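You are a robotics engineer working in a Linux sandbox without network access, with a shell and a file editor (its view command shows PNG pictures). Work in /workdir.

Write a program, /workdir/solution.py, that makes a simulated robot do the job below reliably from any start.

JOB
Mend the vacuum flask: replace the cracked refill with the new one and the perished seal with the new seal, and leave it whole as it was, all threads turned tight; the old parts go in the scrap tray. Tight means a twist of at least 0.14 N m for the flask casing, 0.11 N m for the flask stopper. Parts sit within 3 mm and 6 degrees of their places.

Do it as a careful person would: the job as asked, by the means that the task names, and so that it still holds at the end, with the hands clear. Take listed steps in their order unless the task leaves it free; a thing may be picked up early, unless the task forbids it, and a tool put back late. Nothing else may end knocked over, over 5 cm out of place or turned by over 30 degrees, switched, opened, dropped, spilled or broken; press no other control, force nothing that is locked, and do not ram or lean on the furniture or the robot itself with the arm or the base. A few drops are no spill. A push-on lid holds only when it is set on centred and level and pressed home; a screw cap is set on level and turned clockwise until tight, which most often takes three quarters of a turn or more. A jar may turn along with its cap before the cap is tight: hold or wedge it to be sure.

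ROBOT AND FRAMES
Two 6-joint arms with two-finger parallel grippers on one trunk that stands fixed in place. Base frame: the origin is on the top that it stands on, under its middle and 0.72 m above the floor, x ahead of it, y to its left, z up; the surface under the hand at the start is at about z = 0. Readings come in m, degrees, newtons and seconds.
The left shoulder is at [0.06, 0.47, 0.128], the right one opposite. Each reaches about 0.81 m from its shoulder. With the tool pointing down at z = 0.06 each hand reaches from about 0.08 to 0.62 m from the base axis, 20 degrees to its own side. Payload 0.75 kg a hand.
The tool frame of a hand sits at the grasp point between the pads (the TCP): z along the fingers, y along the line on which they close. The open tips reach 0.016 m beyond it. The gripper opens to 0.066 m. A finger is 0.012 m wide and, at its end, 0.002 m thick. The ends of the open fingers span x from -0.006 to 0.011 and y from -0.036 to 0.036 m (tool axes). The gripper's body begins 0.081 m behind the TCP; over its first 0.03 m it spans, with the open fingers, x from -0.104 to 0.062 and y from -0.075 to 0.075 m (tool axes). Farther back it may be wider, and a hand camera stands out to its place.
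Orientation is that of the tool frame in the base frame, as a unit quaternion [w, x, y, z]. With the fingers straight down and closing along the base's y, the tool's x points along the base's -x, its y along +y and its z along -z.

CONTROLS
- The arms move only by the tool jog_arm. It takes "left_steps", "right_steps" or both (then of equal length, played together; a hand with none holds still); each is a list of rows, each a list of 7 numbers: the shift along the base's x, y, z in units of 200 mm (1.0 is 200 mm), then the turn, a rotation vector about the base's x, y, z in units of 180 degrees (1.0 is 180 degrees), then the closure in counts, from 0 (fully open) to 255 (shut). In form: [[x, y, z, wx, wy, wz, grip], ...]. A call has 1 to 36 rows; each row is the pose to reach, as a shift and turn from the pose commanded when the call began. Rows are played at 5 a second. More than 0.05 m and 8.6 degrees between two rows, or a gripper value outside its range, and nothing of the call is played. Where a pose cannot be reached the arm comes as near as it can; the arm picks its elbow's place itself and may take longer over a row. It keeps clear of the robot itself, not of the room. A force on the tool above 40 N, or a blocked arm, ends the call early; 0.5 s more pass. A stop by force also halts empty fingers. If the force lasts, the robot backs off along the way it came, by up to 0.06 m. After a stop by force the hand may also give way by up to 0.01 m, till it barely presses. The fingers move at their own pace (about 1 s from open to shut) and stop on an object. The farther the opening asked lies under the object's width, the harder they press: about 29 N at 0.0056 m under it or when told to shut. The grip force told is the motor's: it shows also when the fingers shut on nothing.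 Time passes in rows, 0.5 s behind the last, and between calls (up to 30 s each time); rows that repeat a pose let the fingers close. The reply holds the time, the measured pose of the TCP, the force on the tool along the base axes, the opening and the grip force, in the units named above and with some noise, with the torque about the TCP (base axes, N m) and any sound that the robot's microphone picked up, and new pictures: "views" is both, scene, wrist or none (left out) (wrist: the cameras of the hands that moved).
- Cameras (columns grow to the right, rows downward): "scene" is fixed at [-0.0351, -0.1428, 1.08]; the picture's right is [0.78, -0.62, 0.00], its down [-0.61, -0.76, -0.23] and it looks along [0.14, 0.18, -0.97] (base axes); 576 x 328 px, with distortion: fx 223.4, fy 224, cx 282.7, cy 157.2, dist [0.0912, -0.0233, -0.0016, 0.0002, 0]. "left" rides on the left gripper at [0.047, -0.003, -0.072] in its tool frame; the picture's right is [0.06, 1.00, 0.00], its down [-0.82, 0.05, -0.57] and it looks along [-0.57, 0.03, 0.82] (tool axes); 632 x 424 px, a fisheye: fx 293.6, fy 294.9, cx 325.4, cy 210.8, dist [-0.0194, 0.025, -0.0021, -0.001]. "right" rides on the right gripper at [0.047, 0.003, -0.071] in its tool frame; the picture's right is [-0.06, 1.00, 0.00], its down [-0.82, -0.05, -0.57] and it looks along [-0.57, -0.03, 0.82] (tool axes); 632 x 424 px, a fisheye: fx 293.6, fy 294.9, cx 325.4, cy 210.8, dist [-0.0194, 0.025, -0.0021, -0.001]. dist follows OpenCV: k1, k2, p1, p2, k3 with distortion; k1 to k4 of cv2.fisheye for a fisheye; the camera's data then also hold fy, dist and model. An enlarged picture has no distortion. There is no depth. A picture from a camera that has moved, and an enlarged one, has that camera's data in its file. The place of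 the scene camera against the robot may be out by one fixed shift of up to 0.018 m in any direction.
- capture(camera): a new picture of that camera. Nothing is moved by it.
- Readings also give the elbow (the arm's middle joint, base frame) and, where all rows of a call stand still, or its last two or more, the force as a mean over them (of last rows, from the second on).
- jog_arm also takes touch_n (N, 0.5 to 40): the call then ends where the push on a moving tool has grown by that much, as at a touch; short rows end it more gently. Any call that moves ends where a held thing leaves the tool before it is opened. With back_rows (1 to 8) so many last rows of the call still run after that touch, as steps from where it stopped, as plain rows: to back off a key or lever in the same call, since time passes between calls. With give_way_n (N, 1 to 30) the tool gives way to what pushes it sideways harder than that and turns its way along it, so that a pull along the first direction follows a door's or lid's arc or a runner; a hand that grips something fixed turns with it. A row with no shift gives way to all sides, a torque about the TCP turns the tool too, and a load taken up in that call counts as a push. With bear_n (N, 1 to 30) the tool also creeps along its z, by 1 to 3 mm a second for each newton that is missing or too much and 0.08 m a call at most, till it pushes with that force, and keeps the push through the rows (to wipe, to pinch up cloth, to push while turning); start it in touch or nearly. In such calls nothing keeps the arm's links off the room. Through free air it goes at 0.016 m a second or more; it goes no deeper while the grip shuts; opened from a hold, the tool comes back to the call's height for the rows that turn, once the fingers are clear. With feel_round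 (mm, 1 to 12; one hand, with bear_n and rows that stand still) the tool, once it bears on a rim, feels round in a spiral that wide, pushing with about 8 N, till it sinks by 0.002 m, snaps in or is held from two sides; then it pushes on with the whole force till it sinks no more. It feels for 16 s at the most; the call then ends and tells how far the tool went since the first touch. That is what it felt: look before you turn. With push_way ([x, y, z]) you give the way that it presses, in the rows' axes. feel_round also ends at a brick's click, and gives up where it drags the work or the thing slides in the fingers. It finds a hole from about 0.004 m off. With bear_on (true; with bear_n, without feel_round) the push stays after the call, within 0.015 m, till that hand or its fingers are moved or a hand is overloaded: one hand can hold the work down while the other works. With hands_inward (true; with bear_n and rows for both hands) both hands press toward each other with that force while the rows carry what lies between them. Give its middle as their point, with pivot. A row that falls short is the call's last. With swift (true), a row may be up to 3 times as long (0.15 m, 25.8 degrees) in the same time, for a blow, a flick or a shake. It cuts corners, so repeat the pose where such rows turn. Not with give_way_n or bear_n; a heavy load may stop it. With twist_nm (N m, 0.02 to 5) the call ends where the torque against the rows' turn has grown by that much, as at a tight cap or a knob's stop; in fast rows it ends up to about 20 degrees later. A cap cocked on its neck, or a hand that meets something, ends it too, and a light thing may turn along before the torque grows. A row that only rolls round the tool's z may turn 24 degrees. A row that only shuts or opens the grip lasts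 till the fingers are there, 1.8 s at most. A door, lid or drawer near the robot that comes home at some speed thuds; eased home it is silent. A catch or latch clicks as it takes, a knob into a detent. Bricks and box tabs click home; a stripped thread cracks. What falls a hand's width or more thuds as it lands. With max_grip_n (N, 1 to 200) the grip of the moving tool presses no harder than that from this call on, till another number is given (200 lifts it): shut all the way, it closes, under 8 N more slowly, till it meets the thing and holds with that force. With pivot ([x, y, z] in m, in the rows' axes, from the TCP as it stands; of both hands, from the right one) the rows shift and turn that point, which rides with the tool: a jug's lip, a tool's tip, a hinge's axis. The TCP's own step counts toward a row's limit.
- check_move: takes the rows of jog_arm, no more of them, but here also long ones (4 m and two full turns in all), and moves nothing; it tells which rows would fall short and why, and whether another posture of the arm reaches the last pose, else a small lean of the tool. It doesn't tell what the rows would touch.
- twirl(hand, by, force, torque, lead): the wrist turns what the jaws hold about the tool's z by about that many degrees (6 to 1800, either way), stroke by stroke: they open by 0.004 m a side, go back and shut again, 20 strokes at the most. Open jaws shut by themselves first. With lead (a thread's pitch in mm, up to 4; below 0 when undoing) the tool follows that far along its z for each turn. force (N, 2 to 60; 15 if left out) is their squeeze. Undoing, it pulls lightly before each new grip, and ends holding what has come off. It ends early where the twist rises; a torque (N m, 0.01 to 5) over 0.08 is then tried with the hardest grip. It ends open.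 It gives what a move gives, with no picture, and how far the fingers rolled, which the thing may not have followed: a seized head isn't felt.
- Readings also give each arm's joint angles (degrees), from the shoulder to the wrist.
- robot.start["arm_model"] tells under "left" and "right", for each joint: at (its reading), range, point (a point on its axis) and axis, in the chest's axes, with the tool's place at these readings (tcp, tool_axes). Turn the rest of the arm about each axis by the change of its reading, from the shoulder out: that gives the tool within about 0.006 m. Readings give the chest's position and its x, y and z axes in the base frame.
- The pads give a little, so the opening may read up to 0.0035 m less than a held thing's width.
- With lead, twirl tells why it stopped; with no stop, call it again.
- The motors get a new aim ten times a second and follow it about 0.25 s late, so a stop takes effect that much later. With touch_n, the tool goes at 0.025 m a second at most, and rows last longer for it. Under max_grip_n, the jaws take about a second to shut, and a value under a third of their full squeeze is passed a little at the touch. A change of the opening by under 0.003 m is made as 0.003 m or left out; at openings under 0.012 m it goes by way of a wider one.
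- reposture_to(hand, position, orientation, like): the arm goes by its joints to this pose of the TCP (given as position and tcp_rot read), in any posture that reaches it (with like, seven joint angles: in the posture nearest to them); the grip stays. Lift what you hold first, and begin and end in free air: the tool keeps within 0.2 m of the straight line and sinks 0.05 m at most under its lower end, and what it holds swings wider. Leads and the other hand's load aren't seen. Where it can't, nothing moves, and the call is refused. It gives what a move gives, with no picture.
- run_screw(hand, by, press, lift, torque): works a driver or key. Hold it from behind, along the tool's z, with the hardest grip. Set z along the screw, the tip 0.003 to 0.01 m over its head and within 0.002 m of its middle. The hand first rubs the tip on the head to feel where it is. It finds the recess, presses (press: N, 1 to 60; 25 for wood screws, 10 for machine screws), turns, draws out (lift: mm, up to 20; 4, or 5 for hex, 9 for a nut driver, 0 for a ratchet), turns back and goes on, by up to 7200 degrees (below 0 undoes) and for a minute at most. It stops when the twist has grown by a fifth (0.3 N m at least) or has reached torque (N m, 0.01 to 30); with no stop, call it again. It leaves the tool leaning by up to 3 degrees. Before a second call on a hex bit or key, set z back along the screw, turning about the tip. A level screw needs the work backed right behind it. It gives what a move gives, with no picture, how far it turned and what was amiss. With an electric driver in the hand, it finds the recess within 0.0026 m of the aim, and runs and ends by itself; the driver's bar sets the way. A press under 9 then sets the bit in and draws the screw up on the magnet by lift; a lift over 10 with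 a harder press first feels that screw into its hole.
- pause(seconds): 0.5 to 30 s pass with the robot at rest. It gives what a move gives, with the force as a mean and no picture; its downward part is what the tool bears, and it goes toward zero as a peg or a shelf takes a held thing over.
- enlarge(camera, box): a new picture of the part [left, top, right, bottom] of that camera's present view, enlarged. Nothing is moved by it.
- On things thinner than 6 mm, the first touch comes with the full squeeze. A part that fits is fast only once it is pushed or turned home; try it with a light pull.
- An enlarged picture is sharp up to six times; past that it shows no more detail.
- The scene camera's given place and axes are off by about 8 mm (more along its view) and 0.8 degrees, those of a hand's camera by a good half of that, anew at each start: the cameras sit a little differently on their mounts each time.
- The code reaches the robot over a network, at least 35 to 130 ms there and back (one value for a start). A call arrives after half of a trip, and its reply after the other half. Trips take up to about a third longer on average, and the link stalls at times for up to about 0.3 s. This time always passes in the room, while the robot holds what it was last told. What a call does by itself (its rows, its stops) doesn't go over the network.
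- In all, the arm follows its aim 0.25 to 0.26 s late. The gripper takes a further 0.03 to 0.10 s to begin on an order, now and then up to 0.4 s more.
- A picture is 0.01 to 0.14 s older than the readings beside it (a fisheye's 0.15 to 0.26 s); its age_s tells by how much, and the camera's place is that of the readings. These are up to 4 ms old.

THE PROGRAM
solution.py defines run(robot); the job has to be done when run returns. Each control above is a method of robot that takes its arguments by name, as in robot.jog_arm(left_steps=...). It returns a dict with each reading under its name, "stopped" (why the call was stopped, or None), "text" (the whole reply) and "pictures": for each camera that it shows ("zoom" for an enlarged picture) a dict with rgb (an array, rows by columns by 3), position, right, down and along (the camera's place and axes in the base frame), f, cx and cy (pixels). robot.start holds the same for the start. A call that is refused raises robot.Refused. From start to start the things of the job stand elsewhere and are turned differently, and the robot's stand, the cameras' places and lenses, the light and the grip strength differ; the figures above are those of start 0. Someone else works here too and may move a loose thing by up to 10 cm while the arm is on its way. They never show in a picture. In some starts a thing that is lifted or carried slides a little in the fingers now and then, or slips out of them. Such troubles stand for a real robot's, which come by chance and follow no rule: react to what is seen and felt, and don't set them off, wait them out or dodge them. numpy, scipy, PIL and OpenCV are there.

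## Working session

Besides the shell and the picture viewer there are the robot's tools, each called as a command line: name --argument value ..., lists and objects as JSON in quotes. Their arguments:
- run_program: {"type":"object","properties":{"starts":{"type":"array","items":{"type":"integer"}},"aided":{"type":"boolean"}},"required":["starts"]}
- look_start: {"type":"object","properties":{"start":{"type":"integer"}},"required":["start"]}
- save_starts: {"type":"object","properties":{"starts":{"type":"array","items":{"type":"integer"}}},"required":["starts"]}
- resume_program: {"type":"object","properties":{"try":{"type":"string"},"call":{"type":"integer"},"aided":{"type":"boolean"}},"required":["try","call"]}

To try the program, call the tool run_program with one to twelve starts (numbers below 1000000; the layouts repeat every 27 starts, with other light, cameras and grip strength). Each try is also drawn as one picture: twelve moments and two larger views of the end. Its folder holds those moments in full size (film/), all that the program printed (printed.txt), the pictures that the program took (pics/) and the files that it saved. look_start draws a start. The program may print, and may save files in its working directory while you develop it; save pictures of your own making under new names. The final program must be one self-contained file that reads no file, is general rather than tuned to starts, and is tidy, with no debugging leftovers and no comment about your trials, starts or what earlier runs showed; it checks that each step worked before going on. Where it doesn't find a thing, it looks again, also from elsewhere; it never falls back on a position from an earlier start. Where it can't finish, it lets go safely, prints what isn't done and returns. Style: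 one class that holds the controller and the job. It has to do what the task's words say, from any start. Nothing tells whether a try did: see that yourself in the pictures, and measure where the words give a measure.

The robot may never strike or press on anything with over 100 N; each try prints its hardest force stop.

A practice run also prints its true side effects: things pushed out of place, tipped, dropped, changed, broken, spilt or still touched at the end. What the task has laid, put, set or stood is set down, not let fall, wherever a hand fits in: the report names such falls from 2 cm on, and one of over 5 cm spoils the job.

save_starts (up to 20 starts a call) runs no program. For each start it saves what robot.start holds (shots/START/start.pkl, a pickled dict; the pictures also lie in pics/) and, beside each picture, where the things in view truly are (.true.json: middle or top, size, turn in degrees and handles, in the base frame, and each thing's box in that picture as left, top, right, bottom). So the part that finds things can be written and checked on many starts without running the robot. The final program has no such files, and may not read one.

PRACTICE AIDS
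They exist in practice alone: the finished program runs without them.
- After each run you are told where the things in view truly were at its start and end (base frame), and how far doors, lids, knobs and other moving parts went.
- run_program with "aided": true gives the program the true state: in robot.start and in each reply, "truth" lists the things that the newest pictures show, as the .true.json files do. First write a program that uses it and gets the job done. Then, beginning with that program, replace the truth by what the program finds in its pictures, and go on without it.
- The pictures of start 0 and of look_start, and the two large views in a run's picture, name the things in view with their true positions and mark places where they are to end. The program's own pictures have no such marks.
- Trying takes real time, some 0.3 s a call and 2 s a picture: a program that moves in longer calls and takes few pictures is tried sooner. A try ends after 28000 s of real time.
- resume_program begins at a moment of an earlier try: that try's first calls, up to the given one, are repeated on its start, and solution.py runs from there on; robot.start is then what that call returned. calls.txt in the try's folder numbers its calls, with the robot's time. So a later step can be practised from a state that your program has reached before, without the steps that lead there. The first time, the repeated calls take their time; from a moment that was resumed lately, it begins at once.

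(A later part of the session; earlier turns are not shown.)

View /workdir/v/m.png

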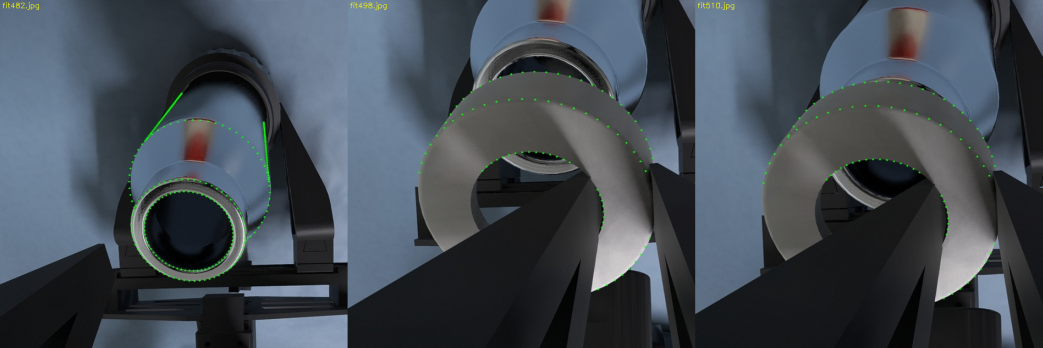

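```bash
cd /workdir; wc -l src/*; cat src/a_head.py src/b_parts.py src/c_geom.py
```

```text
   54 src/a_head.py
   81 src/b_parts.py
  288 src/c_geom.py
   95 src/d_map.py
  516 src/e_ctrl.py
  106 src/f_plan.py
  444 src/g_skills.py
 1584 total
"""Mends the vacuum flask with two arms.

The hand on the side of the spare parts (the worker) handles things from above;
the hand on the side of the scrap tray (the holder) steadies the foot and takes
the old parts away. Things are found in the pictures of the hand cameras, and
each close look also refines a model of where the hands truly are.
"""
from itertools import takewhile
from types import SimpleNamespace as Record

import cv2
import numpy as np
from scipy.optimize import least_squares
from scipy.spatial import ConvexHull
from scipy.spatial.distance import cdist
from scipy.spatial.transform import Rotation

UP = np.array([0.0, 0.0, 1.0])
OPEN, SHUT = 0, 255

# ---- The robot (metres; points of a hand are in its tool frame) ----

SHOULDER = {"left": np.array([0.06, 0.47, 0.128]), "right": np.array([0.06, -0.47, 0.128])}
JOINT_SIGN = {"left": np.array([-1, 1, 1, -1, 1, -1]), "right": np.ones(6)}
JOINT_LOW = np.radians([-170, -100, 38, -165, -100, -168])
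JOINT_HIGH = np.radians([170, 66, 168, 165, 122, 168])
# How far a joint's command may lead it either way before friction lets it follow.
JOINT_PLAY = np.radians([0.14, 0.38, 0.27, 0.16, 0.16, 0.12])
UPPER_ARM, ELBOW_KINK = np.hypot(0.3, 0.05955), np.arctan2(0.05955, 0.3)
FOREARM, WRIST_TO_TCP = 0.3, 0.1997
WIDEST = 0.066
FINGERTIPS = np.array([0.0025, 0.0, 0.016])
PINCH = np.array([0.001, 0.0, 0.016])
CAMERA_AT = {"left": np.array([0.0472, -0.0028, -0.0715]), "right": np.array([0.0472, 0.0028, -0.0715])}
CAMERA_AXES = {
    "left": np.array([[0.06, 0.9982, 0.0], [-0.8174, 0.0492, -0.574], [-0.573, 0.0344, 0.8188]]).T,
    "right": np.array([[-0.06, 0.9982, 0.0], [-0.8174, -0.0492, -0.574], [-0.573, -0.0344, 0.8188]]).T,
}
# Corners of a finger from its tip; the first five lie on the outline that the camera sees.
FINGER = 1e-3 * np.array([
    [14.05, 23.15, -46.7], [5, 1.6, 0], [5, 0, 0], [-5, 0, 0], [-21.9, 4.8, -46.5],
    [-5, 1.6, 0], [33, 31, -58], [33, 6, -58], [-31, 31, -58], [-31, 5, -58], [33, 31, -85], [-31, 5, -85]])
# Balls (x, y, z, radius) that cover one finger, and the rest of the hand.
FINGER_BALLS = 1e-3 * np.array([
    [2.5, 2, 10, 6], [3, 6, -4, 11], [4, 11, -24, 18], [-12, 17, -45, 18], [20, 17, -45, 18], [0, 17, -68, 22]])
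HAND_BALLS = 1e-3 * np.array([
    [0, -55, -88, 26], [0, -20, -88, 26], [0, 20, -88, 26], [0, 55, -88, 26], [53, 0, -85, 17],
    [-80, 0, -120, 36], [-45, 0, -120, 25], [0, 0, -120, 38], [0, 0, -160, 38], [0, 0, -200, 42]])
POST_RADIUS, POST_HEIGHT = 0.055, 0.08
SHAFT_FOOT, SHAFT_WAY, SHAFT_RADIUS = np.array([0.0, 0.0, 0.06]), np.array([-0.287, 0.0, 0.958]), 0.03
# Usual size of an arm's errors: six joint offsets, a shift of its base, a turn of its camera.
ERROR_SIZE = np.r_[np.radians([1.5, 0.8, 0.8, 3, 3, 2]), [0.004] * 3, np.radians([0.5] * 3)]

ERROR_DRIFT = np.r_[np.radians([0.1, 0.15, 0.15, 0.35, 0.35, 0.35]), [0.0004] * 3, np.radians([0.02] * 3)]

# ---- The parts ----


def round_part(profile, rims, flanks=(), marks=(), grip=0.0, squeeze=200, by_wall=False):
    """A turned part, measured from the middle of its base.

    profile: its outer (radius, height) from the base up; rims: (radius, height) of its visible edges;
    flanks: (radius, from, to) of its straight sides; marks: (tone, height, ring, other ring), where
    the first ring of radii has more of that tone than the other one when it is seen from above.
    It is taken from above at the height grip: across its body or, as a seal stays round so, by its wall.
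    """
    radius = max(radius for radius, _ in profile)
    return Record(profile=profile, rims=rims, flanks=flanks, marks=marks, radius=radius, height=profile[-1][1],
                  grip=grip, squeeze=squeeze, aside=np.array([0, 0.0155, 0.005]) * by_wall,
                  gape=0.022 if by_wall else WIDEST, stand_back=0.03 if profile[-1][0] > 0.03 else 0.0,
                  widths=(0.0015, 0.014) if by_wall else (2 * radius - 0.005, 2 * radius + 0.002))


def ring_seal(colour):
    marks = [(colour, 0.012, (0.013, 0.019), other) for other in ((0, 0.009), (0.023, 0.03))]
    return round_part([(0.0205, 0), (0.0205, 0.012)], [(0.0205, 0), (0.0203, 0.0118), (0.0115, 0.012)],
                      marks=marks, grip=0.012, squeeze=15, by_wall=True)


NEW_SEAL, OLD_SEAL = ring_seal("pale"), ring_seal("red")
REFILL = round_part(
    [(0.0235, 0), (0.0235, 0.116), (0.0145, 0.131), (0.0145, 0.1405), (0.0155, 0.141), (0.0155, 0.145)],
    [(0.0233, 0.005), (0.0233, 0.1155), (0.0156, 0.1443), (0.0122, 0.144)], [(0.0232, 0.005, 0.113)],
    [("light", 0.145, (0.012, 0.016), (0, 0.01)), ("light", 0.145, (0.018, 0.03), (0, 0.01))], grip=0.09, squeeze=20)
# The casing keeps its stopper and its cup on throughout.
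CASING = round_part(
    [(0.031, 0), (0.031, 0.179)],
    [(0.031, 0.0003), (0.031, 0.07), (0.031, 0.1), (0.031, 0.131), (0.0307, 0.1787)], [(0.031, 0.001, 0.176)],
    [("red", 0.006, (0, 0.031), (0.045, 0.06)), ("pale", 0.179, (0, 0.03), (0.04, 0.055))], grip=0.111)

# The flask at each stage: whole, without its casing, without the seal as well, and its foot alone.
FLASK = round_part(
    [(0.031, 0), (0.031, 0.203)],
    [(0.0312, 0.0005), (0.031, 0.024), (0.031, 0.094), (0.031, 0.124), (0.031, 0.155), (0.0307, 0.2027)],
    [(0.0312, 0.001, 0.023), (0.031, 0.025, 0.2)],
    [("red", 0.03, (0, 0.031), (0.045, 0.06)), ("pale", 0.203, (0, 0.03), (0.04, 0.055))], grip=0.135)
BODY = [(0.031, 0), (0.031, 0.024), (0.0265, 0.0245), (0.0265, 0.036), (0.0235, 0.0365), (0.0235, 0.128), (0.0145, 0.143)]
SEALED = round_part(
    BODY + [(0.0145, 0.149), (0.0205, 0.1495), (0.0205, 0.161)],
    [(0.0306, 0.024), (0.0235, 0.1275), (0.0205, 0.149), (0.0203, 0.1608), (0.0115, 0.161)], [(0.0235, 0.04, 0.126)],
    [("light", 0.161, ring, (0, 0.01)) for ring in ((0.013, 0.019), (0.022, 0.03))], grip=0.161, by_wall=True)
UNSEALED = round_part(
    BODY + [(0.0145, 0.1525), (0.0155, 0.153), (0.0155, 0.157)],
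    [(0.0233, 0.1275), (0.0156, 0.1563), (0.0122, 0.156)], [(0.0232, 0.04, 0.125)],
    [("light", 0.157, ring, (0, 0.01)) for ring in ((0.012, 0.016), (0.018, 0.03))], grip=0.157, by_wall=True)
FOOT = round_part(
    [(0.029, 0), (0.031, 0.002), (0.031, 0.024), (0.0269, 0.0245), (0.0269, 0.036)],
    [(0.029, 0.0002), (0.0306, 0.024), (0.0261, 0.0357), (0.0245, 0.036)], [(0.0311, 0.003, 0.022), (0.0269, 0.025, 0.034)],
    [("light", 0.024, (0.04, 0.055), (0, 0.029))], grip=0.01)
# Heights over the base of the foot.
SOCKET_FLOOR, THREAD_START, SEAL_SEAT = 0.012, 0.03, 0.149

THINGS = [("flask", FLASK), ("casing", CASING), ("new refill", REFILL), ("new seal", NEW_SEAL),
          ("cracked refill", REFILL), ("perished seal", OLD_SEAL)]
TRAY_SIZE, TRAY_RIM, TRAY_FLOOR = np.array([0.23, 0.15]), 0.03, 0.004

# ---- The room ----

MAP_CORNER, MAP_CELL, MAP_SHAPE = np.array([-0.35, -0.65]), 0.0025, (380, 520)
CLUTTER_HEIGHT, SAFE_HEIGHT = 0.27, 0.32
# Where the left hand looks from (x, y, bearing, dip); the right hand's stations mirror these.
STATIONS = [(0.14, 0.11, -90, 72), (0.14, 0.15, -90, 90), (0.05, 0.24, -20, 95), (0.14, 0.27, -90, 90),
            (0.28, 0.22, 0, 88), (0.22, 0.4, -90, 90)]
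MORE_STATIONS = [(0.1, 0.33, -60, 90), (0.2, 0.13, -40, 90), (0.3, 0.35, -130, 90), (0.12, 0.2, -130, 85)]

# ---- The job ----

HOVER, LIFTED = 0.015, 0.29
ANY_DIP = (90, 75, 60, 50)
MOVING_RISK = 0.7
# How the holder takes a part of the flask from the side.
FOOT_HOLD = Record(shape=FOOT, base=0.0, height=0.013, dip=30, past=0.004)
REFILL_HOLD = Record(shape=REFILL, base=SOCKET_FLOOR, height=0.08, dip=10, past=0.004)
# Degrees that the casing turns with each grip; the twists (N m) at which it is tight, and surely home.
STROKE, TIGHT, HOME_TWIST = 70, 0.14, 0.38

# ---- Geometry ----

def unit(vector):
    vector = np.asarray(vector, float)
    return vector / (np.linalg.norm(vector, axis=-1, keepdims=True) + 1e-12)


def turned(rotation_vector):
    return Rotation.from_rotvec(rotation_vector).as_matrix()


def turn_between(start, end):
    """The rotation vector, in base axes, that takes one attitude to the other."""
    return Rotation.from_matrix(end @ start.T).as_rotvec()


def poses_between(start, end, metres, radians):
    """Even steps from one pose (a place and axes) to another, none longer than so much."""
    shift, turn = end[0] - start[0], turn_between(start[1], end[1])
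    count = int(max(np.linalg.norm(shift) / metres, np.linalg.norm(turn) / radians)) + 1
    return [(start[0] + shift * k / count, turned(turn * k / count) @ start[1]) for k in range(1, count + 1)]


def about(axis, angle):
    """Rotation matrices about axis number 0, 1 or 2, for any array of angles."""
    angle = np.asarray(angle, float)
    i, j = (axis + 1) % 3, (axis + 2) % 3
    matrix = np.zeros(angle.shape + (3, 3))
    matrix[..., axis, axis] = 1
    matrix[..., i, i] = matrix[..., j, j] = np.cos(angle)
    matrix[..., j, i], matrix[..., i, j] = np.sin(angle), -np.sin(angle)
    return matrix


def attitude(bearing, dip=90):
    """The tool's axes with the fingers toward a bearing and so many degrees below the level."""
    return about(2, np.radians(bearing)) @ about(1, np.radians(90 + np.asarray(dip, float)))


def toward(bearing):
    return about(2, np.radians(bearing))[..., 0]


def bearing_of(vector):
    return np.degrees(np.arctan2(vector[..., 1], vector[..., 0]))


def across(axis):
    """Two unit vectors at right angles to an axis and to each other."""
    first = unit(np.cross(axis, [1, 0, 0] if abs(axis[0]) < 0.9 else [0, 1, 0]))
    return first, np.cross(axis, first)


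def grid(xs, ys, z=0.0):
    x, y = np.meshgrid(xs, ys, indexing="ij")
    return np.stack([x, y, np.full(x.shape, float(z))], -1)


def gap_to_prism(sideways, points, height):
    """The distance of points from an upright prism, given their distance from it in plan."""
    above = points[..., 2] - height
    return np.hypot(np.maximum(sideways, 0), np.maximum(above, 0)) + np.minimum(np.maximum(sideways, above), 0)


def gap_to_cylinder(points, middle, radius, height):
    return gap_to_prism(np.linalg.norm(points[..., :2] - middle[:2], axis=-1) - radius, points, height)


def risk_of(gap):
    """How unwelcome a clearance is: nothing from 3 cm on, 1 at 1 cm."""
    return (np.maximum(0.03 - gap, 0) / 0.02) ** 3


def apart(one, other):
    """The distance between places in plan."""
    return np.linalg.norm((one - other)[..., :2], axis=-1)


def closure_for(width):
    return round(SHUT * (1 - width / WIDEST))


def forward(side, joints):
    """The TCP, the tool's axes, the elbow and the wrist at these joint angles."""
    q = np.moveaxis(joints * JOINT_SIGN[side], -1, 0)
    swing = about(2, q[0])
    elbow = SHOULDER[side] + (swing @ about(1, q[1] + ELBOW_KINK))[..., 2] * UPPER_ARM
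    forearm = swing @ about(1, q[1] + q[2])
    wrist = elbow + forearm[..., 2] * FOREARM
    axes = forearm @ about(2, q[3]) @ about(1, q[4]) @ about(2, q[5])
    return wrist + axes[..., 2] * WRIST_TO_TCP, axes, elbow, wrist


def inverse(side, tcp, axes, forearm_roll=0.0):
    """Joint angles for a pose, with the forearm's roll nearest to the given one; NaN out of reach."""
    wrist = tcp - axes[..., 2] * WRIST_TO_TCP - SHOULDER[side]
    swing = np.arctan2(wrist[..., 1], wrist[..., 0])
    cosine = ((wrist ** 2).sum(-1) - UPPER_ARM ** 2 - FOREARM ** 2) / (2 * UPPER_ARM * FOREARM)
    bend = np.arccos(np.where(np.abs(cosine) <= 1, cosine, np.nan))
    lean = (np.arctan2(np.hypot(wrist[..., 0], wrist[..., 1]), wrist[..., 2])
            - np.arctan2(FOREARM * np.sin(bend), UPPER_ARM + FOREARM * np.cos(bend)))
    m = np.swapaxes(about(2, swing) @ about(1, lean + bend), -1, -2) @ axes
    roll = forearm_roll * JOINT_SIGN[side][3]
    s = np.where(m[..., 0, 2] * np.cos(roll) + m[..., 1, 2] * np.sin(roll) >= 0, 1, -1)
    return JOINT_SIGN[side] * np.stack([
        swing, lean - ELBOW_KINK, bend + ELBOW_KINK, np.arctan2(s * m[..., 1, 2], s * m[..., 0, 2]),
        s * np.arccos(np.clip(m[..., 2, 2], -1, 1)), np.arctan2(s * m[..., 2, 1], -s * m[..., 2, 0])], -1)


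# ---- Pictures ----

def make_view(picture):
    """A picture with its lens; the camera's place and axes are filled in by whoever knows them."""
    return Record(rgb=picture["rgb"], focal=np.array([picture["f"], picture.get("fy", picture["f"])]),
                  centre=np.array([picture["cx"], picture["cy"]]),
                  fisheye=picture["dist"] if picture.get("model") == "fisheye" else None,
                  eye=None, axes=None, screens=[])


def project(view, points):
    local = (points - view.eye) @ view.axes
    if view.fisheye is None:
        return local[..., :2] / np.maximum(local[..., 2:], 1e-4) * view.focal + view.centre
    off_axis = np.linalg.norm(local[..., :2], axis=-1, keepdims=True) + 1e-12
    angle = np.arctan2(off_axis, local[..., 2:])
    bent = angle * np.polyval([*view.fisheye[3::-1], 1], np.minimum(angle, 1.5) ** 2)
    return local[..., :2] / off_axis * bent * view.focal + view.centre


def in_sight(view, points):
    """Which points lie in the picture and are not behind the hand's own fingers."""
    pixels, rays = project(view, points), points - view.eye
    seen = ((pixels > 3) & (pixels < np.array(view.rgb.shape[1::-1]) - 4)).all(-1)
    seen &= unit(rays) @ view.axes[:, 2] > 0.5
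    for faces in view.screens:
        rate = rays @ faces[:, :3].T + 1e-12
        crossing = -(faces[:, :3] @ view.eye + faces[:, 3]) / rate
        seen &= np.where(rate < 0, crossing, 0).max(-1) > np.where(rate > 0, crossing, 1).min(-1).clip(max=1)
    return seen


def sample(image, pixels):
    pixels = pixels.astype(np.float32)
    return cv2.remap(image, pixels[..., 0], pixels[..., 1], cv2.INTER_LINEAR, borderMode=cv2.BORDER_REPLICATE)


def smoothed(rgb, blur):
    return cv2.GaussianBlur(np.sqrt(rgb.astype(np.float32) / 255), (0, 0), blur)


def edge_frames(view, points, tangents):
    """The pixels of points on edges, with the directions across and along the edges."""
    pixels = project(view, points)
    along = unit(project(view, points + 1e-4 * tangents) - pixels)
    return pixels, along[:, ::-1] * [-1, 1], along


def nearest_edges(image, pixels, normals, along, reach):
    """The way along each normal to the likeliest edge, and that edge's contrast."""
    steps = np.arange(-reach - 1, reach + 1.01, 0.5)
    line = pixels[:, None] + steps[:, None] * normals[:, None]
    profile = sum(sample(image, line + k * along[:, None]) for k in range(-2, 3)) / 5
    slope, steps = np.linalg.norm(profile[:, 4:] - profile[:, :-4], axis=-1), steps[2:-2]
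    before, here, after = slope[:, :-2], slope[:, 1:-1], slope[:, 2:]
    merit = np.minimum(here, 0.12 + 0.1 * here) * np.exp(-0.5 * (steps[1:-1] / (0.7 * reach)) ** 2)
    merit *= (here >= before) & (here > after)
    best = np.arange(len(pixels)), merit.argmax(1)
    shift = 0.5 * (before - after)[best] / np.minimum((before - 2 * here + after)[best], -1e-9)
    return steps[1:-1][best[1]] + 0.5 * np.clip(shift, -1, 1), np.where(merit[best] > 0, here[best], 0)


def outline(view, shape, base, axis, count=64):
    """Points and tangents of the rims and flanks of a round part, where the camera can see them."""
    u, v = across(axis)
    eye = view.eye - base
    facing = np.arctan2(eye @ v, eye @ u)
    angles = facing + (np.arange(count) + 0.5) * 2 * np.pi / count
    spokes = np.outer(np.cos(angles), u) + np.outer(np.sin(angles), v)
    points = [radius * spokes + z * axis for radius, z in shape.rims]
    tangents = [np.cross(axis, spokes)] * len(points)
    for radius, low, high in shape.flanks:
        heights = np.arange(low + 0.001, high, 0.002)
        half = np.arccos(min(1.0, radius / np.hypot(eye @ u, eye @ v)))
        for angle in (facing - half, facing + half) if half > 0.3 else ():
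            points.append(radius * (np.cos(angle) * u + np.sin(angle) * v) + np.outer(heights, axis))
            tangents.append(np.tile(axis, (len(heights), 1)))
    points, tangents = np.vstack(points), np.vstack(tangents)
    way = np.r_[np.arange(0.001, 0.02, 0.001), np.arange(0.02, 0.22, 0.002)]
    rays = points[:, None] + unit(eye - points)[:, None] * way[:, None]
    z = rays @ axis
    radii, heights = np.array(shape.profile).T
    inside = np.hypot(rays @ u, rays @ v) < np.interp(z, heights, radii) - 0.0005
    covered = (inside & (z > heights[0] + 0.0005) & (z < heights[-1] - 0.0005)).any(1)
    seen = ~covered & in_sight(view, points + base)
    return points[seen] + base, tangents[seen]


def match_roughly(view, shape, base, axis, doubt):
    """Tries many poses round a guess and narrows down on the one whose outline lies on edges."""
    random, image = np.random.default_rng(0), smoothed(view.rgb, 1.5)
    points, tangents = outline(view, shape, base, axis, 40)
    if len(points) < 10:
        return base, axis
    normals, top, root = edge_frames(view, points, tangents)[1], base + axis * shape.height, np.linalg.cholesky(doubt)
    pixel_spread = view.focal[0] * np.sqrt(np.diag(doubt)[:3].max()) / np.linalg.norm(top - view.eye)
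    best = np.zeros((1, 6))
    for width, share in ((12, 1.2), (7, 0.6), (4, 0.3), (2.5, 0.12)):
        step = normals * max(1.5, min(width, 0.6 * share * pixel_spread))
        tries = best[random.integers(len(best), size=900)] + random.normal(size=(900, 6)) * share
        tries[:len(best)] = best
        moves = tries @ root.T
        pixels = project(view, points + moves[:, None, :3] + np.cross(moves[:, None, 3:], points - top))
        contrast = np.linalg.norm(sample(image, pixels + step) - sample(image, pixels - step), axis=-1)
        best = tries[np.argsort(0.001 * (tries ** 2).sum(1) - np.minimum(contrast, 0.2).mean(1))[:12]]
    move = root @ best[0]
    axis = turned(move[3:]) @ axis
    return top + move[:3] - axis * shape.height, axis


def match(view, shape, base, axis, doubt):
    """Fits a round part to a picture, from a guess of its base and axis.

    The doubt of the guess, and that of the result, is a covariance of the part's top
    and of a small turn about it. The share tells how much of the outline lies on edges.
    """
    base, axis = match_roughly(view, shape, base, axis, doubt)
    image, damping = smoothed(view.rgb, 0.8), np.linalg.inv(doubt)
    for reach in (6, 4, 3, 2, 2):
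        points, tangents = outline(view, shape, base, axis)
        if len(points) < 20:
            return Record(base=base, axis=axis, share=0.0)
        pixels, normals, along = edge_frames(view, points, tangents)
        miss, contrast = nearest_edges(image, pixels, normals, along, reach)
        top, found = base + axis * shape.height, contrast > 0.025
        slide = np.stack([((project(view, points + 1e-5 * e) - pixels) * normals).sum(1) for e in np.eye(3)], 1) / 1e-5
        effect, step = np.hstack([slide, np.cross(points - top, slide)]), np.zeros(6)
        for _ in range(6):
            weight = found / (1 + ((miss - effect @ step) / max(0.6, reach / 4)) ** 2)
            knowledge = effect.T @ (effect * weight[:, None]) / 4
            step = np.linalg.solve(knowledge + damping, effect.T @ (miss * weight) / 4)
        axis = turned(step[3:]) @ axis
        base = top + step[:3] - axis * shape.height
    ray = top - view.eye
    depth = ray * (0.00015 + 0.2 * np.linalg.norm(ray) / view.focal[0]) / shape.radius
    doubt = np.linalg.inv(knowledge + 0.01 * damping) + loosely(0.0002, 0.17)
    doubt[:3, :3] += np.outer(depth, depth)
    slack = np.maximum(1.2, 0.0003 * np.linalg.norm(slide, axis=1))
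    share = float((found & (np.abs(miss - effect @ step) < slack)).mean())
    return Record(base=base, axis=axis, top=base + axis * shape.height, share=share, doubt=doubt)


def loosely(metres, degrees):
    """The doubt of a pose that is known to about so much."""
    return np.diag([metres] * 3 + [np.radians(degrees)] * 3) ** 2


def find_fingertips(view, opening):
    """The point between the fingertips as a view in tool axes shows it, and how well the fingers fit."""
    points, tangents = [], []
    for side in (-1, 1):
        corners = (FINGER + [0, opening / 2, 0]) * [1, side, 1]
        for start, end, shares in ((1, 0, np.linspace(0.03, 0.5, 12)), (2, 3, np.linspace(0.12, 0.88, 8)),
                                   (3, 4, np.linspace(0.03, 0.7, 14))):
            edge = corners[end] - corners[start]
            points.append(corners[start] + np.outer(shares, edge))
            tangents.append(np.tile(unit(edge) * side * (-1 if start == 1 else 1), (len(shares), 1)))
    points, tangents = np.vstack(points), np.vstack(tangents)
    image, zoom = smoothed(view.rgb, 0.8), view.focal[0] / 293
    tries = FINGERTIPS + 1.2e-3 * (np.indices((31, 31, 31)).reshape(3, -1).T - 15)
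    step = 2 * zoom * edge_frames(view, points + FINGERTIPS, tangents)[1]
    pixels, grey = project(view, points + tries[:, None]), image.mean(-1)
    merit = np.clip(sample(grey, pixels + step) - sample(grey, pixels - step), -0.1, 0.15).mean(1)

    def placed(x, corners=points):
        return (corners + 1e-3 * x[:3] - view.eye) @ turned([0.01 * x[3], 0, 0.01 * x[4]]) + view.eye

    def misses(x):
        return np.r_[((project(view, placed(x)) - edges) * normals).sum(1)[contrast > 0.04], 0.5 * x[3:]]

    x = np.r_[1e3 * tries[merit.argmax()], 0, 0]
    for reach in (4, 2.5, 2):
        pixels, normals, along = edge_frames(view, placed(x), tangents)
        miss, contrast = nearest_edges(image, pixels, normals, along, reach * zoom)
        edges = pixels + miss[:, None] * normals
        x = least_squares(misses, x, loss="cauchy", f_scale=0.5).x
    return placed(x, np.zeros(3)), (np.abs(misses(x)[:-2]) < 0.7).sum() / len(points)
```

```bash
cd /workdir; cat src/d_map.py
```

```text
# ---- Maps of the table ----

def map_points(height=0.0):
    return grid(*(MAP_CORNER[i] + MAP_CELL * np.arange(MAP_SHAPE[i]) for i in (0, 1)), height)


def on_map(values, points):
    cells = np.rint(np.nan_to_num(points[..., :2] - MAP_CORNER) / MAP_CELL).astype(int)
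    cells = np.clip(cells, 0, np.array(MAP_SHAPE) - 1)
    return values[cells[..., 0], cells[..., 1]]


def ring_kernel(inner, outer):
    steps = np.arange(-int(outer / MAP_CELL) - 1, int(outer / MAP_CELL) + 2) * MAP_CELL
    radius = np.hypot(steps, steps[:, None])
    weights = np.clip(np.minimum(radius - inner if inner else 1, outer - radius) / MAP_CELL + 0.5, 0, 1)
    return (weights / weights.sum()).astype(np.float32)


def ring_mean(values, inner, outer):
    return cv2.filter2D(values.astype(np.float32), -1, ring_kernel(inner, outer))


def tone(view, name):
    """One quality of each pixel, judged against the colour of the table."""
    relative = np.log((cv2.GaussianBlur(view.rgb.astype(np.float32), (0, 0), 0.7) + 4) / (view.hand.table_colour + 4))
    light = relative.mean(-1)
    if name == "table":
        red, green, blue = np.moveaxis(cv2.GaussianBlur(relative - light[..., None], (0, 0), 1.5), -1, 0)
        alike = (blue - red > -0.12) & (np.abs(green) < 0.07) & (light > -0.75) & (light < 0.35)
        return cv2.erode(alike.astype(np.float32), np.ones((3, 3)))
    return {"light": np.clip(light, -1, 0), "pale": np.clip(2 * relative[..., 0], 0, 1),
            "red": np.clip(2 * (relative[..., 0] - relative[..., 1] - 0.5), 0, 1)}[name].astype(np.float32)


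def from_above(view, name, height):
    """A tone of the view laid out on the map at some height, and where the view shows that well."""
    points = map_points(height)
    seen = unit(view.eye - points)[..., 2] > (0.25 if name == "red" or height > 0.15 else 0.48)
    seen[seen] = in_sight(view, points[seen])
    return sample(tone(view, name), project(view, points)) * seen, seen


def likeness(views, shape):
    """For each place on the map, how much the views agree that such a part stands there."""
    votes, counts = np.zeros((2, len(shape.marks)) + MAP_SHAPE)
    for view in views:
        layers = {key: from_above(view, *key) for key in {mark[:2] for mark in shape.marks}}
        for k, (name, height, *rings) in enumerate(shape.marks):
            values, seen = layers[name, height]
            shown = [ring_mean(seen, *ring) for ring in rings]
            more, less = (ring_mean(values, *ring) / (share + 1e-6) for ring, share in zip(rings, shown))
            usable = np.minimum(*shown) > 0.6
            votes[k] += usable * np.clip(more - less, -0.1, 0.6)
            counts[k] += usable
    return (votes / (counts + 2)).min(0)


def peaks(values, count):
    """The places of the highest few hills on a map, the highest first."""
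    values, points = values.copy(), map_points()
    for _ in range(count):
        cell = np.unravel_index(values.argmax(), MAP_SHAPE)
        yield points[cell], values[cell]
        values[np.linalg.norm(points - points[cell], axis=-1) < 0.05] = -1


def gap_to_tray(tray, points):
    """The distance of points from the tray's rim in plan; below zero inside it."""
    local = np.abs((points - tray.place) @ about(2, np.radians(tray.bearing)))[..., :2] - TRAY_SIZE / 2
    return np.linalg.norm(np.maximum(local, 0), axis=-1) + np.minimum(local.max(-1), 0)


def find_tray(views, allowed):
    """The rectangle of the tray's size whose rim is dark against the table round it and its own floor."""
    layers, seen = np.swapaxes([from_above(view, "light", TRAY_RIM - 0.004) for view in views], 0, 1)
    light = (layers.sum(0) / (seen.sum(0) + 0.3)).astype(np.float32)
    steps = np.arange(-64, 65) * MAP_CELL
    offsets, best = grid(steps, steps), Record(merit=-1)
    for bearing in range(-90, 90, 3):
        gap = gap_to_tray(Record(place=np.zeros(3), bearing=bearing), offsets)
        local = offsets @ about(2, np.radians(bearing))
        sides = np.argmax(np.concatenate([local[..., :2], -local[..., :2]], -1) - np.tile(TRAY_SIZE / 2, 2), -1)
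        rim, outside, inside = np.abs(gap + 0.003) < 0.004, np.abs(gap - 0.014) < 0.007, np.abs(gap + 0.025) < 0.008
        contrasts = []
        for side in range(4):
            zones = [zone & (sides == side) for zone in (rim, outside, inside)]
            kernel = sum(weight * zone / zone.sum() for weight, zone in zip((-1, 0.6, 0.4), zones))
            contrasts.append(cv2.filter2D(light, -1, kernel.astype(np.float32)))
        merit = (np.mean(contrasts, 0) + np.min(contrasts, 0)) / 2 * allowed
        if merit.max() > best.merit:
            best = Record(place=next(peaks(merit, 1))[0], bearing=bearing, merit=merit.max())
    return best
```

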